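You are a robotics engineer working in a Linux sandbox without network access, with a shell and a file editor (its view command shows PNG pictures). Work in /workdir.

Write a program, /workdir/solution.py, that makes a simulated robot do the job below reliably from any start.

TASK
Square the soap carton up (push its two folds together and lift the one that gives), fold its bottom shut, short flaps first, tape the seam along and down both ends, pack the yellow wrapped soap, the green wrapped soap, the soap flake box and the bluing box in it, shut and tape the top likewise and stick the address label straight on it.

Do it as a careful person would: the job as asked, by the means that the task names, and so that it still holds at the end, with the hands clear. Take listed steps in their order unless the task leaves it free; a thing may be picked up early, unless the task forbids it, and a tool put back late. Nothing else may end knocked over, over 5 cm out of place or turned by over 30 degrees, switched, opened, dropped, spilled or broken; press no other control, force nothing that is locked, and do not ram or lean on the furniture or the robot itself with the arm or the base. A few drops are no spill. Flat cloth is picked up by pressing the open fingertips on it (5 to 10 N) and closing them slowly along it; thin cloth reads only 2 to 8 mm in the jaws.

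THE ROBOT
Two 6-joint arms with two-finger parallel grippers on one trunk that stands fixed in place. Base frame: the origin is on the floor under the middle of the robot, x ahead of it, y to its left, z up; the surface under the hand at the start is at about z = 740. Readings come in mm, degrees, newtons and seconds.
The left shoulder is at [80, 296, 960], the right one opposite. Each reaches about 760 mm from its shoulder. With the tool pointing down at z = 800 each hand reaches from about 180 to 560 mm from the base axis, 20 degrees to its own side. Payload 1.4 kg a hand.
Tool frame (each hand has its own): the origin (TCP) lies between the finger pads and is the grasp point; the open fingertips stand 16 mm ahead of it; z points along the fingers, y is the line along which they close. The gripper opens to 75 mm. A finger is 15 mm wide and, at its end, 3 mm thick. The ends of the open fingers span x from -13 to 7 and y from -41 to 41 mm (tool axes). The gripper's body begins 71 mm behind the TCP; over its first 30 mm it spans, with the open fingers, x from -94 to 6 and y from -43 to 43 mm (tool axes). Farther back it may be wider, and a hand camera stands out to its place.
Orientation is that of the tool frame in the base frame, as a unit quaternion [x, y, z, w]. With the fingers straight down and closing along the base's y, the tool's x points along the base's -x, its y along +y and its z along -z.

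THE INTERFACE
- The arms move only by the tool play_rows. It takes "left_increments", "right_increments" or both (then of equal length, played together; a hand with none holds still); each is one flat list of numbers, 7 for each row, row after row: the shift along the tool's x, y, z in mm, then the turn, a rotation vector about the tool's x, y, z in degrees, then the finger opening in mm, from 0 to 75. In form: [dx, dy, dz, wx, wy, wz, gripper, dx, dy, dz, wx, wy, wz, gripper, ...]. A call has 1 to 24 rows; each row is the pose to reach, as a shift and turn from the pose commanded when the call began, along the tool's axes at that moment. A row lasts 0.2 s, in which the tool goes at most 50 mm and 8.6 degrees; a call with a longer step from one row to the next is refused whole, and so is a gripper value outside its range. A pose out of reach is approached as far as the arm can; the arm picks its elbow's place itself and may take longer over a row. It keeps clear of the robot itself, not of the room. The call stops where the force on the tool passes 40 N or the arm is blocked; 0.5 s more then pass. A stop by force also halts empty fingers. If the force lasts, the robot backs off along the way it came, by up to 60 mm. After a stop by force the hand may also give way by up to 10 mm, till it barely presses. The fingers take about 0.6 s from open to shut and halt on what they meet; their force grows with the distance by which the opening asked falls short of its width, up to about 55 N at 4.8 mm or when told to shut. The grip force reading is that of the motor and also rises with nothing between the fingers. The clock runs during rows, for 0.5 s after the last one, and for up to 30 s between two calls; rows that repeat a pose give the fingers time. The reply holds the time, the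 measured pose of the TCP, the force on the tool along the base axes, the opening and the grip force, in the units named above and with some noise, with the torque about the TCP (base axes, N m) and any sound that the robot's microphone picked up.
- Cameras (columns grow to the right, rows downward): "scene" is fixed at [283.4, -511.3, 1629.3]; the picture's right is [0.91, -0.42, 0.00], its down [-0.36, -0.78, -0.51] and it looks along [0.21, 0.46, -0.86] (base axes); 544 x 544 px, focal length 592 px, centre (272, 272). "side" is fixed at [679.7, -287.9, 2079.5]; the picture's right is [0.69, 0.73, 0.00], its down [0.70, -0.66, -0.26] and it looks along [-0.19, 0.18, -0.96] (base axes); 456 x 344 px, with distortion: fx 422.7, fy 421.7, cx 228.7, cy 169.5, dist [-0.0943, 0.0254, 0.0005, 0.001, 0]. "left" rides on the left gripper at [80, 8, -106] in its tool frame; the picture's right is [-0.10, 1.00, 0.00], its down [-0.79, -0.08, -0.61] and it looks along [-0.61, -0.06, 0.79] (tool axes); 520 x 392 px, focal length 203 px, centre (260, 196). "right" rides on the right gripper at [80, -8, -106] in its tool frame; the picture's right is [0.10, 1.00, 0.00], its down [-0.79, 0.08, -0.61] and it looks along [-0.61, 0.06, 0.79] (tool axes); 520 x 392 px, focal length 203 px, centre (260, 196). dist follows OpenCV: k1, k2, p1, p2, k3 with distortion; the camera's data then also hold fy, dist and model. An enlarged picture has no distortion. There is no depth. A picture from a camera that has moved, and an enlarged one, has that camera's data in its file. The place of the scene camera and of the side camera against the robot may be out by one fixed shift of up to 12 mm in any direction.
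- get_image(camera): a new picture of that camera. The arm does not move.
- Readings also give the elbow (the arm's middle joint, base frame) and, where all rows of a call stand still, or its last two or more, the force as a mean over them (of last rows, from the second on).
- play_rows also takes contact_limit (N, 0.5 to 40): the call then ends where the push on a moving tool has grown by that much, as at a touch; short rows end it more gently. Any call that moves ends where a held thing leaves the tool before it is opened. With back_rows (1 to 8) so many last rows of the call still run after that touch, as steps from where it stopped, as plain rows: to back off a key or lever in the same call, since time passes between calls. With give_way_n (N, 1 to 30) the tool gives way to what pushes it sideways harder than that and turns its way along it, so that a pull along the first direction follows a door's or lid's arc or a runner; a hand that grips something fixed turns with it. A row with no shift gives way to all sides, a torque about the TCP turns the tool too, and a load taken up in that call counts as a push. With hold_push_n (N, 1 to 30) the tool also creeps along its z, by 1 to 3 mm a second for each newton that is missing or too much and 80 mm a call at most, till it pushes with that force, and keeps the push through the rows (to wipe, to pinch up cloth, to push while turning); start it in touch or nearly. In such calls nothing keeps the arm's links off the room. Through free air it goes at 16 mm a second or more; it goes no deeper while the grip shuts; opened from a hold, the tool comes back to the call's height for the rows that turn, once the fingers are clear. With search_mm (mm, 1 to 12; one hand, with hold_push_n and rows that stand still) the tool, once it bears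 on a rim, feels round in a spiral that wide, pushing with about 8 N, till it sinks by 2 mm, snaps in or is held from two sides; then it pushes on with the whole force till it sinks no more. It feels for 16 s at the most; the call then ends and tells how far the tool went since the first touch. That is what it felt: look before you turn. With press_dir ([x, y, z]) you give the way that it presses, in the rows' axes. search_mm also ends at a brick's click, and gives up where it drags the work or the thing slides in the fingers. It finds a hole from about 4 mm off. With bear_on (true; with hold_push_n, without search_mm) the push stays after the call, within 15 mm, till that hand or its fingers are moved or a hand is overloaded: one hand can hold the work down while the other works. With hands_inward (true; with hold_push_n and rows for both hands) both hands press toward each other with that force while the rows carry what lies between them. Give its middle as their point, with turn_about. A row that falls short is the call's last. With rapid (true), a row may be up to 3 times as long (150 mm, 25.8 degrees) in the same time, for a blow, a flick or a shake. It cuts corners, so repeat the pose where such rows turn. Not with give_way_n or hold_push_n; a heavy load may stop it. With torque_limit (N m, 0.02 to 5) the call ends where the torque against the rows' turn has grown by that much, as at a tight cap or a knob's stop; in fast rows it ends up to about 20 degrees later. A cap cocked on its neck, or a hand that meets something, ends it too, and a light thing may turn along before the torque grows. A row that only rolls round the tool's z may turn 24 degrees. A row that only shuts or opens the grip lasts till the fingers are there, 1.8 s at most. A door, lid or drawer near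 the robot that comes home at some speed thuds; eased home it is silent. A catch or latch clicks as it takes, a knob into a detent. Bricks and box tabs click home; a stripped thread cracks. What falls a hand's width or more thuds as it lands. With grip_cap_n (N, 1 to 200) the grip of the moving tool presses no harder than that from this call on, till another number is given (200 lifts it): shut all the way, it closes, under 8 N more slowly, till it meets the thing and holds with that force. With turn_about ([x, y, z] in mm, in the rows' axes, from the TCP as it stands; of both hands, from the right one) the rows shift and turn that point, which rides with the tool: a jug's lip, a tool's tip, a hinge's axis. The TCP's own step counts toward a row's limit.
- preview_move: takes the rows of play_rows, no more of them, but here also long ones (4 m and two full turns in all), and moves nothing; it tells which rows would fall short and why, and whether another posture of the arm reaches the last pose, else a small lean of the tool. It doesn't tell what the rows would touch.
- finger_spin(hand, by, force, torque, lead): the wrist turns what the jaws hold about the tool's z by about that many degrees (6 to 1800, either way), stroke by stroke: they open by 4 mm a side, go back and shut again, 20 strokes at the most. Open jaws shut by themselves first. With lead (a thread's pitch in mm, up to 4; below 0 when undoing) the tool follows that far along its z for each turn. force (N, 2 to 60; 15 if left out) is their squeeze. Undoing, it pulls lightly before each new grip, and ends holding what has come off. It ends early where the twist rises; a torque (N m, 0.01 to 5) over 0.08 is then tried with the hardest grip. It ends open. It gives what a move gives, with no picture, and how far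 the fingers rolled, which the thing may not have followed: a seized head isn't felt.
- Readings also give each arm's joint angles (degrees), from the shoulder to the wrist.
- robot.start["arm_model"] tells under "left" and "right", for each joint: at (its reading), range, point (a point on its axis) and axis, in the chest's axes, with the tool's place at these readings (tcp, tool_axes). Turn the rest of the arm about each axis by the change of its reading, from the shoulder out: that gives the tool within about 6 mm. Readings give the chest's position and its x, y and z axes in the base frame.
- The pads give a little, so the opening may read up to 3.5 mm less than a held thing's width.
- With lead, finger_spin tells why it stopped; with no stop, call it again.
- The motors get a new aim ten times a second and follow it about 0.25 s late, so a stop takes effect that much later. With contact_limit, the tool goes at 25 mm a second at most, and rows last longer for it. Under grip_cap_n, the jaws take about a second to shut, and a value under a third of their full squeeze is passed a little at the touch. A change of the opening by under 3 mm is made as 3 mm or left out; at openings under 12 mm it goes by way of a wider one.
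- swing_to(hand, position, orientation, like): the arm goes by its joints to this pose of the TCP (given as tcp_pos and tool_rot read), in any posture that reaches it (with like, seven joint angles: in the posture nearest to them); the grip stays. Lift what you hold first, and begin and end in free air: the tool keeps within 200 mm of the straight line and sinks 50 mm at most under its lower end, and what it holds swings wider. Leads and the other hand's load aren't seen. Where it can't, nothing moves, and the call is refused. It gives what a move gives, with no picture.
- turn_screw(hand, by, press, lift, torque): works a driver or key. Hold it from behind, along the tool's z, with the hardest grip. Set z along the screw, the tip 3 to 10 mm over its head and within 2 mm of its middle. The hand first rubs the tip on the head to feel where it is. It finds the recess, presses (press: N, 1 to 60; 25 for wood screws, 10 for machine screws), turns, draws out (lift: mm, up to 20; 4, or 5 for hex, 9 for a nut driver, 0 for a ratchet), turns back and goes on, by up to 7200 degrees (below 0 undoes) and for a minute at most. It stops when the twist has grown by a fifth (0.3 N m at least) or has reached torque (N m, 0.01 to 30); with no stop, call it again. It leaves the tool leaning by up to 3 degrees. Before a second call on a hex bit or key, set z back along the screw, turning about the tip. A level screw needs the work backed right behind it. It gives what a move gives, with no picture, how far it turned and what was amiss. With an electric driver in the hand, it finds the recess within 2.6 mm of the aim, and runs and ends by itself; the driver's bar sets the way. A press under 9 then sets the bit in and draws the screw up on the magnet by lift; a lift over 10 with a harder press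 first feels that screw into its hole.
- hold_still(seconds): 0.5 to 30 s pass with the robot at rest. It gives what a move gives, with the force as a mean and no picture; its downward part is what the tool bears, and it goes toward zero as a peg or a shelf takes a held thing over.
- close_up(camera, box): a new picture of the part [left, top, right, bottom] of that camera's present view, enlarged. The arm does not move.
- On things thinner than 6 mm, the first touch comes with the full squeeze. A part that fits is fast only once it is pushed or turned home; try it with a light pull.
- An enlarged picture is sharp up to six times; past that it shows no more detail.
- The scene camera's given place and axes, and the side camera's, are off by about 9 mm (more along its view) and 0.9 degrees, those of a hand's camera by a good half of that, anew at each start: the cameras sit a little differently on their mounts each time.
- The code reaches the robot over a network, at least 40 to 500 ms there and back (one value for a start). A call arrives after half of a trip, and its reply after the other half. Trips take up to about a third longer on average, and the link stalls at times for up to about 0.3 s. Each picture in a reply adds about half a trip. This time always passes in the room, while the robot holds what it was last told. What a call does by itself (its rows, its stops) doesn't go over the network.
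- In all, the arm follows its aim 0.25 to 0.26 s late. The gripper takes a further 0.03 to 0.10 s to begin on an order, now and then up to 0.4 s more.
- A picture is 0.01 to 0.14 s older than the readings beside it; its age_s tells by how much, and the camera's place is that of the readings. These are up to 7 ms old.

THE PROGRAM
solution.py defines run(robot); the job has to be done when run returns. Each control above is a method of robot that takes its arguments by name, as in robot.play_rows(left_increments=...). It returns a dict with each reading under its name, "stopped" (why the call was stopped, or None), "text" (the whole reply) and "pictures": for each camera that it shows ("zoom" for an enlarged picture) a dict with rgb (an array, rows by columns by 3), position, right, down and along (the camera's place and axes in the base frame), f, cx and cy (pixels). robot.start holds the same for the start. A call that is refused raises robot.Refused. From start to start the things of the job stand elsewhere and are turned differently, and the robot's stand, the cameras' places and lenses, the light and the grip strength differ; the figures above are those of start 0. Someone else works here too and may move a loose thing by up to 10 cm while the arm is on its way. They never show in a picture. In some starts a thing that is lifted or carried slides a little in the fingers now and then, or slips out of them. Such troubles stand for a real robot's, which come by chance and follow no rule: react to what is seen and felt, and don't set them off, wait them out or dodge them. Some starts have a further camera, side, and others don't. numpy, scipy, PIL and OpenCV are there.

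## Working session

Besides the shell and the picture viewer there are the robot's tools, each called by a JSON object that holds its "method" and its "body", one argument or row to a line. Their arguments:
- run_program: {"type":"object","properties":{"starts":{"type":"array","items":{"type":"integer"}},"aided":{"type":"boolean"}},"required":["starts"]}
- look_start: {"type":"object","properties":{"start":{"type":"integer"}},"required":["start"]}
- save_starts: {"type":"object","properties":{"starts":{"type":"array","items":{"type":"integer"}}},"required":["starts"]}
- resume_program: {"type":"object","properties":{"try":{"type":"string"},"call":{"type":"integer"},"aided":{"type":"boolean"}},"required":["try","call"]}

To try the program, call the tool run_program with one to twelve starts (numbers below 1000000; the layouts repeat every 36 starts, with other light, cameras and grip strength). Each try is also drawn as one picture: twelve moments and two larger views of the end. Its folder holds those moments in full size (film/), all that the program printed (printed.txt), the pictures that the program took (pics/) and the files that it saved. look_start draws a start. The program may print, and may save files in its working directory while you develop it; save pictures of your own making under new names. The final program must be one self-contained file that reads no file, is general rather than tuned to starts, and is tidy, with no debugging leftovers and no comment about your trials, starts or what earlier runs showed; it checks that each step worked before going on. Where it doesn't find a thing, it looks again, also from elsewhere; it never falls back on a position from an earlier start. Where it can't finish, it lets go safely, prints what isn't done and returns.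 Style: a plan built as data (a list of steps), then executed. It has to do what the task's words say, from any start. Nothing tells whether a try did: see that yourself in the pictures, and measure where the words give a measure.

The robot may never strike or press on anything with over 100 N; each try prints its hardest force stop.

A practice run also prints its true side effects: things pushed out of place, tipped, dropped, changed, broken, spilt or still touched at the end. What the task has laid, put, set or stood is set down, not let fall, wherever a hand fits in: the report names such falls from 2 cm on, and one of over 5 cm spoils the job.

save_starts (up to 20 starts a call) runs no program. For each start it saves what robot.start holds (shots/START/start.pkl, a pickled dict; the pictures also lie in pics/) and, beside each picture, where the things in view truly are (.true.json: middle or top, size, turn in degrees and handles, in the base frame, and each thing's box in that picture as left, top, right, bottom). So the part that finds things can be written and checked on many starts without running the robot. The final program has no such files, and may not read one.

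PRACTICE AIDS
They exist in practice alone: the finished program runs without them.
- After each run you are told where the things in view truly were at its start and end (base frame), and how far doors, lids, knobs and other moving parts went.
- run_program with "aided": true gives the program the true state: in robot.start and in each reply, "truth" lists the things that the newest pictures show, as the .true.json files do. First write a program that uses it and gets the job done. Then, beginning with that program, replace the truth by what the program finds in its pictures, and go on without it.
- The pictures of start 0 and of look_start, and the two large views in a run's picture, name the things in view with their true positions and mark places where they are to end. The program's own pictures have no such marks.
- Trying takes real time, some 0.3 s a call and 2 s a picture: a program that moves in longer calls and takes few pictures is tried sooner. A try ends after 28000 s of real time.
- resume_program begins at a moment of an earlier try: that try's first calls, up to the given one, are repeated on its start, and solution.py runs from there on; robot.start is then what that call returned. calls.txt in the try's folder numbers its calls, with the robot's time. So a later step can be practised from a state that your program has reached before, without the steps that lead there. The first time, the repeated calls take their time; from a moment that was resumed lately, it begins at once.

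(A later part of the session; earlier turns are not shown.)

```bash
cd /workdir && cat src/k_goods.py src/m_turn.py
```

```text
# ---------------------------------------------------------------- moving and packing the goods

EASY, FEASIBLE, LIFT = 6.0, 13.0, 62.0
SLOTS, FLOOR = dict(zip(GOODS, (34, -34, 34, -34))), 1.5 * BOARD - LONG_HINGE


def good_grasp(size, along, pitch=0.0):
    return Pose((limited(along, size[0] / 2 - 12), 0, 23 - size[2] / 2), ry(pitch) @ rx(180))


def both_ways(good):
    return [Block(good.pose @ Pose(R=rz(a)), good.size) for a in (0, 180)]


def tipped(good, lean):
    """The pose of one of the goods as it is tipped onto a long edge."""
    return (good.pose @ Pose(R=rx(lean))).shifted(good.size[1] / 2 * abs(sin(lean)) * UP)


def grasp_stances(hand, good, grasp, lean=0.0):
    """At one of the goods and just clear of it."""
    core, pose = Block(good.pose, good.size - (0, 20, 0)), tipped(good, lean) @ grasp
    return [Stance({hand: p}, [core], {hand: round(good.size[1] + 22)}) for p in (pose, pose.backed(80), pose.shifted(LIFT * UP))]


def slot_of(job, name):
    """Where it is to lie in the carton: two side by side and two on these, clear of the left flap's swing."""
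    size, box = job.goods[name].size, job.carton.pose
    place = vec(SLOTS[name], -22, FLOOR + size[2] / 2)
    for below in [good for other, good in job.packed.items() if SLOTS[other] == SLOTS[name]]:
        place[2] += below.size[2]
    return Block(box @ Pose(place, rz(90)), size)


def over_flaps(good):
    """How far above its place it clears the open flaps."""
    return TABLE + 2 * LONG_HINGE + FLAP + 20 - (good.pose.p[2] - good.size[2] / 2)


def slot_stances(job, name, grasp, lean):
    slot = slot_of(job, name)
    walls, pose = carton_blocks(job.carton.pose, job.carton.upper, solid=False), tipped(slot, lean) @ grasp
    return [Stance({"right": pose.shifted(share * over_flaps(slot) * UP)}, walls, {"right": round(slot.size[1] + 8)})
            for share in (0, 0.3, 1)]


def awkwardness(hand, good, obstacles):
    """The strain of taking it in one of the plainest ways."""
    return min(worst(grasp_stances(hand, way, good_grasp(good.size, 12, pitch)), obstacles)
               for way in both_ways(good) for pitch in (6, 22))


class PickPlan:
    """How a hand takes one of the goods: which way round, where, and leaning how far there and in the carton."""

    def __init__(self, job, name, hand, to_pack=False, carton=None):
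        plans = []
        for good in both_ways(job.goods[name]):
            def stances(x):
                grasp = good_grasp(good.size, *x[:2])
                for stance in grasp_stances(hand, good, grasp, limited(x[2], 22)):
                    stance.others = (carton or job.carton).blocks()
                    yield stance
                if to_pack:
                    yield from slot_stances(job, name, grasp, x[3])

            usual = (8 + 4 * to_pack, 4 * to_pack, 0, -SLOTS[name] / 5)
            x, left = tune(stances, usual, (6, 14, 4, 5), job.obstacles(name, "carton"))
            plans.append((left + np.abs(x[1:3]) @ (0.06, 0.25), good, x))
        self.strain, self.good, x = min(plans, key=lambda plan: plan[0])
        self.grasp, self.lean, self.packing_lean = good_grasp(self.good.size, *x[:2]), limited(x[2], 22), x[3]
        log('   plan', name[:6], hand, x, round(self.strain, 1))  # DEV


def search_good(job, name):
    return search(job, functools.partial(find_good, name=name, others=job.other_goods(name)), name)


def search_carton(job, name):
    """The block of one of the goods if it lies in the open carton."""
    box, slot = job.carton.pose, slot_of(job, name)
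    job.travel({"right": (slot.pose @ good_grasp(slot.size, 12, 4)).shifted(over_flaps(slot) * UP)}, {"right": 60}, rest=1)
    levels = [box @ Pose((0, -10, FLOOR + height), rz(90)) for height in (0, 38)[:1 + bool(job.packed)]]
    good, match = fit_good(job.rig.look_at(box.p, 320), name, levels, 72, job.other_goods(name), job.carton.blocks())
    log('   in carton', name, match, good and box.inv()(good.pose.p))  # DEV
    return good if match > THING_MATCH else None


def still_there(job, name, hand):
    """Measures anew where one of the goods lies, and tells whether that is about where it was thought to."""
    good = job.goods[name]
    pose = see_close(job, good_model(GOODS[name][0], good.size), good.pose, 110, hand)
    job.goods[name] = Block(pose, good.size) if pose else search_good(job, name)
    return pose and sum(pose.gap(good.pose)) < 18


def pick(job, name, hand, to_pack=False):
    rig = job.rig
    for _ in range(4):
        plan = PickPlan(job, name, hand, to_pack)
        good = job.goods[name] = plan.good
        grasp = plan.grasp
        if plan.strain > FEASIBLE + 5:
            raise Trouble(f"no way to take hold of the {name}")
        job.travel({hand: (tipped(good, plan.lean) @ grasp).backed(80)}, {hand: round(good.size[1] + 22)}, rest=2)
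        if still_there(job, name, hand):
            break
    else:
        raise Trouble(f"the {name} does not stay in place")
    pose = tipped(job.goods[name], plan.lean)
    close_in(rig, hand, pose @ grasp, 40)
    rig.set_grip(hand, 0, rest=6, grip_cap_n=25)
    if rig.opening(hand) < 20:
        raise Trouble(f"the fingers missed the {name}")
    length, width, height = good.size
    balls = np.array([(x, 0, 0, max(width, height) / 2 + 2) for x in np.linspace(-1, 1, 4) * (length / 2 - 16)])
    job.take_up(hand, name, Pose(pose.inv()(rig.pose(hand).p) * (1, 0, 1), grasp.R), balls)
    rig.go(hand, rig.aim[hand].shifted(LIFT * UP), step=18)
    if not -6 < rig.opening(hand) - width < 5:
        raise Trouble(f"the {name} sits askew in the fingers")
    return plan


def close_in(rig, hand, pose, distance):
    """Brings the fingers exactly to a pose, along their own direction from this far back."""
    rig.go(hand, pose.backed(distance), step=25, rest=1)
    rig.settle(hand, pose.backed(distance))
    lag = rig.aim[hand].p - rig.pose(hand).p
    rig.go(hand, pose.shifted(lag * (1, 1, 0)), step=14, rest=1)
    rig.settle(hand, pose, tries=2)


def put(job, hand, place, height, wide, lean=0.0):
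    """Sets down what the hand holds, from this high above its place, and withdraws the same way."""
    rig, (name, grasp) = job.rig, job.holding[hand]
    pose, near = tipped(place, lean) @ grasp, min(height, 48)
    job.travel({hand: pose.shifted(height * UP)}, step=36, rest=1)
    rig.go(hand, pose.shifted(near * UP), step=25, rest=1)
    rig.settle(hand, pose.shifted(near * UP), tries=2)
    lag = rig.aim[hand].p - rig.pose(hand).p
    rig.go(hand, pose.shifted(lag * (1, 1, 0) - 2 * UP), step=12, rest=2)
    st(rig, 'put')  # DEV
    if rig.pose(hand).p[2] > pose.p[2] + 34:
        rig.go(hand, pose.shifted(height * UP), step=25)
        raise Trouble(f"something is in the way of the {name}")
    rig.set_grip(hand, min(round(rig.opening(hand) + wide), 75), rest=3, grip_cap_n=200, may_stop=True)
    job.let_be(hand, place)
    rig.go(hand, rig.aim[hand].shifted(50 * UP), step=15)
    rig.go(hand, pose.shifted(max(height, 75) * UP), step=30, rest=1)


def coming_obstacles(job, name):
    """All that is in the way of one of the goods now, or will be once the carton stands."""
    return job.obstacles(name) + (at_work(job, SHUT).blocks() if job.carton.lies() else [])


def slide_plan(job, name):
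    """A hand, its pose on top of one of the goods and a free, straight shift after which the left hand
    can take that more easily; None if there is no such shift."""
    good, obstacles = job.goods[name], job.obstacles(name)
    later, room = coming_obstacles(job, name), min(clearances(good.dots(), obstacles).min() - 1, 9)
    options, best = [], (awkwardness("left", good, later) - 1.5, None)
    for way in (vec(cos(a), sin(a), 0) for a in range(0, 360, 15)):
        ends = []
        for distance in range(15, 181, 15):
            moved = good.moved(Pose(distance * way))
            if clearances(moved.dots(), obstacles).min() < room or not job.table.holds(moved.corners(), 10).all():
                break
            ends.append((awkwardness("left", moved, later) + distance / 50, distance * way))
        options += sorted(ends, key=lambda end: end[0])[:1]
    for (cost, shift), hand in itertools.product(sorted(options, key=lambda option: option[0])[:8], HANDS):
        outward, across = heading(good.pose.p - arm_base(hand)), good.pose.R[:, 1]
        spot = good.pose.p + good.size[2] / 2 * UP - (good.size[1] / 2 - 11) * (unit(shift) @ across) * across

        def press(x):
            return touching(rz(outward + x[0]) @ rx(x[1]) @ ry(limited(x[2], 28)) @ DOWN, spot, UP)

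        def stances(x):
            return [Stance({hand: press(x).shifted(share * shift + gap * UP)}, [good.moved(Pose(share * shift))])
                    for share, gap in ((0, 0), (0, 35), (0.5, 0), (1, 0), (1, 35))]

        if cost < best[0]:
            x, left = tune(stances, (0, 0, -15), (40, 14, 14), obstacles, [(75, -55, -15), (-75, 55, -15)])
            if left < FEASIBLE and cost + left / 2 < best[0]:
                best = cost + left / 2, (hand, press(x), shift)
                log('   slide', name[:6], hand, shift, x, round(cost, 1), round(left, 1))  # DEV
    return best[1]


def slide(rig, hand, press, shift):
    """Presses with the very tip, which grips, and draws it along until it is there or slips off; gives how far it came."""
    rig.go(hand, press.shifted(14 * UP), step=15, rest=1)
    rig.settle(hand, press.shifted(14 * UP), within=3, tries=2)
    rig.go(hand, press, pushing(hand, press, -4.5 * UP), step=8, rest=1)
    st(rig, 'on top')  # DEV
    for share in np.linspace(0, 1, 2 + int(np.linalg.norm(shift) / 24))[1:]:
        rig.go(hand, pushing(hand, press.shifted(share * shift), 2 * unit(shift) - 4.5 * UP), step=10, rest=2 * int(share))
        if rig.pose(hand)(TIP)[2] < press(TIP)[2] - 14:
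            break
    st(rig, 'slid')  # DEV
    at = press.shifted((rig.pose(hand)(TIP) - press(TIP)) * (1, 1, 0))
    rig.go(hand, at, at.shifted(45 * UP), step=12, rest=2)
    return at.p - press.p


def loosen(job, name):
    """Slides one of the goods under a fingertip until it is easy to take; gives the strain that is left."""
    for attempt in range(6):
        strained = PickPlan(job, name, "left").strain
        plan = strained > EASY and attempt < 5 and slide_plan(job, name)
        if not plan:
            return strained
        (hand, press, shift), before = plan, job.goods[name]
        job.travel({hand: press.shifted(35 * UP)}, {hand: 0}, rest=3)
        if still_there(job, name, hand):
            shift = slide(job.rig, hand, press.shifted(job.goods[name].pose.p - before.pose.p), shift)
            job.goods[name] = job.goods[name].moved(Pose(shift))
            still_there(job, name, hand)


def hand_over_spot(job):
    return vec(max(job.table.near + 62, 310), job.work.p[1] + 255, TABLE)


def free_spot(job, name, grasp, for_right):
    """The free place on the table nearest to the hand-over spot where the left hand can set the good down:
    one from which the right hand can pack it, or else one outside the working zone. None if there is none."""
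    size, obstacles = job.goods[name].size, coming_obstacles(job, name)
    grid = job.table.grid(TABLE + size[2] / 2, 25, 15.0).reshape(-1, 3)
    grid = grid[np.argsort(np.linalg.norm(grid - hand_over_spot(job), axis=1))[:200 if for_right else 1500]]
    for margin, bearable in ((28, EASY), (16, EASY), (10, FEASIBLE)):
        zone = [] if for_right else job.zone if margin > 20 else job.zone[:-1]
        blocks, best = obstacles + [Block(b.pose, b.size + 24 - 2 * margin) for b in zone], (bearable, None)
        for place in grid[clearances(np.column_stack([grid, np.full(len(grid), size[1] / 2)]), blocks) > margin][:400]:
            for good in (Block(Pose(place, rz(yaw)), size) for yaw in range(0, 360, 20)):
                if job.rig.room("left", good.pose @ grasp) < 3:
                    continue
                if clearances(good.dots(), blocks).min() < margin or not job.table.holds(good.corners(), 8).all():
                    continue
                strained = worst(grasp_stances("left", good, grasp), obstacles)
                if for_right and strained < best[0]:
                    strained = max(strained, awkwardness("right", good, obstacles))
                best = min(best, (strained, good), key=lambda option: option[0])
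            if best[0] < 2:
                break
        if best[1]:
            return best[1]


def shift_good(job, name, for_right):
    loosen(job, name)
    if not free_spot(job, name, PickPlan(job, name, "left").grasp, for_right):
        raise Trouble(f"no free place for the {name}")
    pick(job, name, "left")
    put(job, "left", free_spot(job, name, job.holding["left"][1], for_right) or job.goods[name], LIFT, 22)


def hand_over(job, name):
    """The left hand brings it within the right hand's reach, and first clears a place for that if need be."""
    others = sorted(set(job.goods) - {name}, key=lambda other: -math.dist(job.goods[other].pose.p, hand_over_spot(job)))
    loosen(job, name)
    while others and not free_spot(job, name, PickPlan(job, name, "left").grasp, True):
        shift_good(job, others.pop(), False)
    shift_good(job, name, True)


def in_carton(job, name):
    return (np.abs(job.carton.pose.inv()(job.goods[name].pose.p)[:2]) < (HALF_WIDTH, HALF_LENGTH)).all()


def lies_packed(job, name):
    """Whether it lies in the carton already: about in its place, or where the hand cannot mend that."""
    good, slot = job.goods[name].pose, slot_of(job, name).pose
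    in_place = math.dist(good.p, slot.p) < 16 and abs(good.R[:, 0] @ slot.R[:, 0]) > cos(12)
    return in_carton(job, name) and (in_place or PickPlan(job, name, "right", True).strain > FEASIBLE + 5)


def pack(job, name):
    """The right hand lays it in the carton."""
    if not lies_packed(job, name):
        if not in_carton(job, name) and PickPlan(job, name, "right", True).strain > EASY:
            hand_over(job, name)
        see_carton(job)
        lean = pick(job, name, "right", True).packing_lean
        slot = slot_of(job, name)
        put(job, "right", slot, over_flaps(slot), 9, lean)
        if not see_close(job, good_model(GOODS[name][0], slot.size), slot.pose, 110, "right"):
            job.lost[name] = "right"
            raise Trouble(f"the {name} is not to be seen in its place")
    job.packed[name] = job.goods.pop(name)

# ---------------------------------------------------------------- turning the carton between two fingertips

def pinch_pose(axis, hand, x, gap=0.0):
    """Closed fingertips on a short wall, where the y of axis meets it."""
    slant, swing, roll = x
    normal, along = -SIDE[hand] * axis.R[:, 1], axis.R @ vec(sin(swing), 0, -cos(swing))
    axes = tool_axes(along * sin(slant) - normal * cos(slant), np.cross(axis.R[:, 1], along)) @ rz(-SIDE[hand] * roll)
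    return touching(axes, axis.p + normal * (HALF_LENGTH + BOARD / 2), normal, gap)


def pinching(axis, hand, x, squeeze):
    return pushing(hand, pinch_pose(axis, hand, x), squeeze * SIDE[hand] * axis.R[:, 1] + 0.6 * UP)


def pinch_evenly(rig, box, axis, leans, squeeze):
    """Pinches with the two fingertips right across from each other, or else the open carton would be sheared.
    Gives the shift of each hand's command that this took."""
    shifts = dict.fromkeys(HANDS, np.zeros(3))

    def poses(gap):
        return {h: pinch_pose(axis, h, leans[h], gap).shifted(shifts[h]) for h in HANDS}

    def misses():
        return {h: (rig.pose(h)(TIP) - pinch_pose(axis, h, leans[h])(TIP)) @ axis.R * (1, 0, 1) @ axis.R.T for h in HANDS}

    rig.both([poses(5)], step=12, rest=2)
    for attempt in range(4):
        shifts = {h: shifts[h] - (0.8 if attempt else 1) * miss for h, miss in misses().items()}
        rig.both([poses(8), poses(-3)] + [{h: pinching(axis, h, leans[h], squeeze).shifted(shifts[h]) for h in HANDS}], step=8, rest=1)
        log('  misses', *[miss @ axis.R for miss in misses().values()])  # DEV
        uneven = np.subtract(*misses().values()) @ box.R * (1, 0, 0.4)
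        if np.linalg.norm(uneven) < (0.42 + 0.2 * attempt) * squeeze:
            return shifts
    raise Trouble("the fingertips do not meet the carton evenly")


def carry(job, stages_of, result):
    """Pinches the carton and takes the pinch through stages (lists of axes), pausing after each for it to swing;
    then checks that it stands as the result should."""
    rig, squeeze = job.rig, 6.4 if result.lower == SHUT else 4.8

    def plan():
        stages, leans = stages_of(job.carton.pose), {}
        axes = [axis for stage in stages for axis in stage]
        keys = [(axes[0], 25), (axes[-1], 25), (axes[0], 0)] + [(stage[-1], 0) for stage in stages]
        for hand in HANDS:
            def stances(x):
                at_walls = [Stance({hand: pinch_pose(axis, hand, x, gap)}, [Block(axis, (330, 247, 330))]) for axis, gap in keys]
                return at_walls + [Stance({hand: pinching(axis, hand, x, 0.8 * squeeze)}, commanded=True) for axis, _ in keys[2:]]

            leans[hand], left = tune(stances, (52, 40, -18), (8, 25, 4), job.obstacles("carton"))
            log('  pinch', hand, leans[hand], round(left, 1))  # DEV
        return {h: pinch_pose(axes[0], h, leans[h], 25) for h in HANDS}, leans

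    def apart(axis, gap, back=0.0):
        return {h: pinch_pose(axis, h, leans[h], gap).backed(back) for h in HANDS}

    leans = approach(job, plan, dict.fromkeys(HANDS, 0))
    stages = stages_of(job.carton.pose)
    job.mishaps = [job.carton]
    shifts = pinch_evenly(rig, job.carton.pose, stages[0][0], leans, squeeze)
    dev_note(job, 'pinched')  # DEV
    job.mishaps += [Carton(lying(job.work, wall), wall, result.upper, result.lower) for wall in (88, 65)]
    job.carton = result
    for stage in stages:
        rig.both([{h: pinching(axis, h, leans[h], squeeze).shifted(shifts[h] / 2) for h in HANDS} for axis in stage], step=9, spin=3, rest=3)
        dev_note(job, 'carry')  # DEV
    rig.both([apart(stages[-1][-1], 25)], step=12, rest=1)
    rig.both([apart(stages[-1][-1], 25, 60)], step=30)
    stand_back(job)
    see_carton(job, reach=48, swing=14)
    if job.carton.lies() or job.carton.lower != result.lower:
        raise Trouble("the carton has slipped from the fingers")


def level_frame(box):
    """The frame on the table under the carton's middle, with its y along the carton's."""
    return Pose((*box.p[:2], TABLE), rz(heading(box.R[:, 1]) - 90))


def ahead(frame, *places):
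    return [frame @ Pose((x, 0, z)) for x, z in places]


def at_work(job, lower):
    """The carton as it is to stand in the work place, on open or on shut flaps."""
    return Carton(standing(*job.work.p[:2], heading(job.work.R[:, 0]), lower == SHUT), lower=lower)


def stand_up(job):
    """Lifted near its nearer end, the lying carton swings to hang by that end, and is set down so."""
    result = at_work(job, job.carton.lower)

    def stages(box):
        swing = ahead(level_frame(box), (-36, box.p[2] - TABLE - 5), (-24, 142), (4, 184), (34, 210))
        height = result.pose.p[2] - TABLE + 36
        over, *down = ahead(job.work, (12, 210), (12, height + 9), (-5, height - 3))
        return [swing, [swing[-1].towards(over, k) for k in np.linspace(0, 1, 6)], down]

    carry(job, stages, result)


def turn_bottom_up(job):
    if job.carton.lies():
        if abs(job.carton.wall - 90) > 9:
            square_up(job)
        stand_up(job)
    bring_to_work(job, 42, 16)


def turn_upright(job):
    """Lifted low and off its middle, the carton swings most of the way over, and is laid on its bottom."""
    def stages(box):
        start = ahead(level_frame(box), (-19, box.p[2] - TABLE - 35), (-19, box.p[2] - TABLE - 15))
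        return [start + ahead(job.work, (-5, 145), (0, 180)), ahead(job.work, (-45, 178), (-55, 160)),
                ahead(job.work, (-50, 137), (-15, 132), (12, 114), (32, 87), (19, 87))]

    if job.carton.lies():
        stand_up(job)
    elif job.carton.lower == OPEN:
        carry(job, stages, at_work(job, SHUT))
    bring_to_work(job)


def bring_to_work(job, near=26, straight=5.5):
    """Lifts the standing carton to the work place if it is off by more than so many mm or degrees."""
    def stages(box):
        height = box.p[2] - TABLE + 28
        start, goal = level_frame(box) @ Pose((0, 0, height)), job.work @ Pose((0, 0, height))
        return [[start] + [start.towards(goal, k).shifted(12 * UP) for k in np.linspace(0, 1, 5)] + [goal]]

    for attempt in range(3):
        far, turned = level_frame(job.carton.pose).gap(job.work)
        if far < near + 8 * attempt and turned < straight + attempt:
            return
        carry(job, stages, Carton(at_work(job, job.carton.lower).pose, job.carton.wall, job.carton.upper, job.carton.lower))
    raise Trouble("the carton does not come to stand in its place")
```

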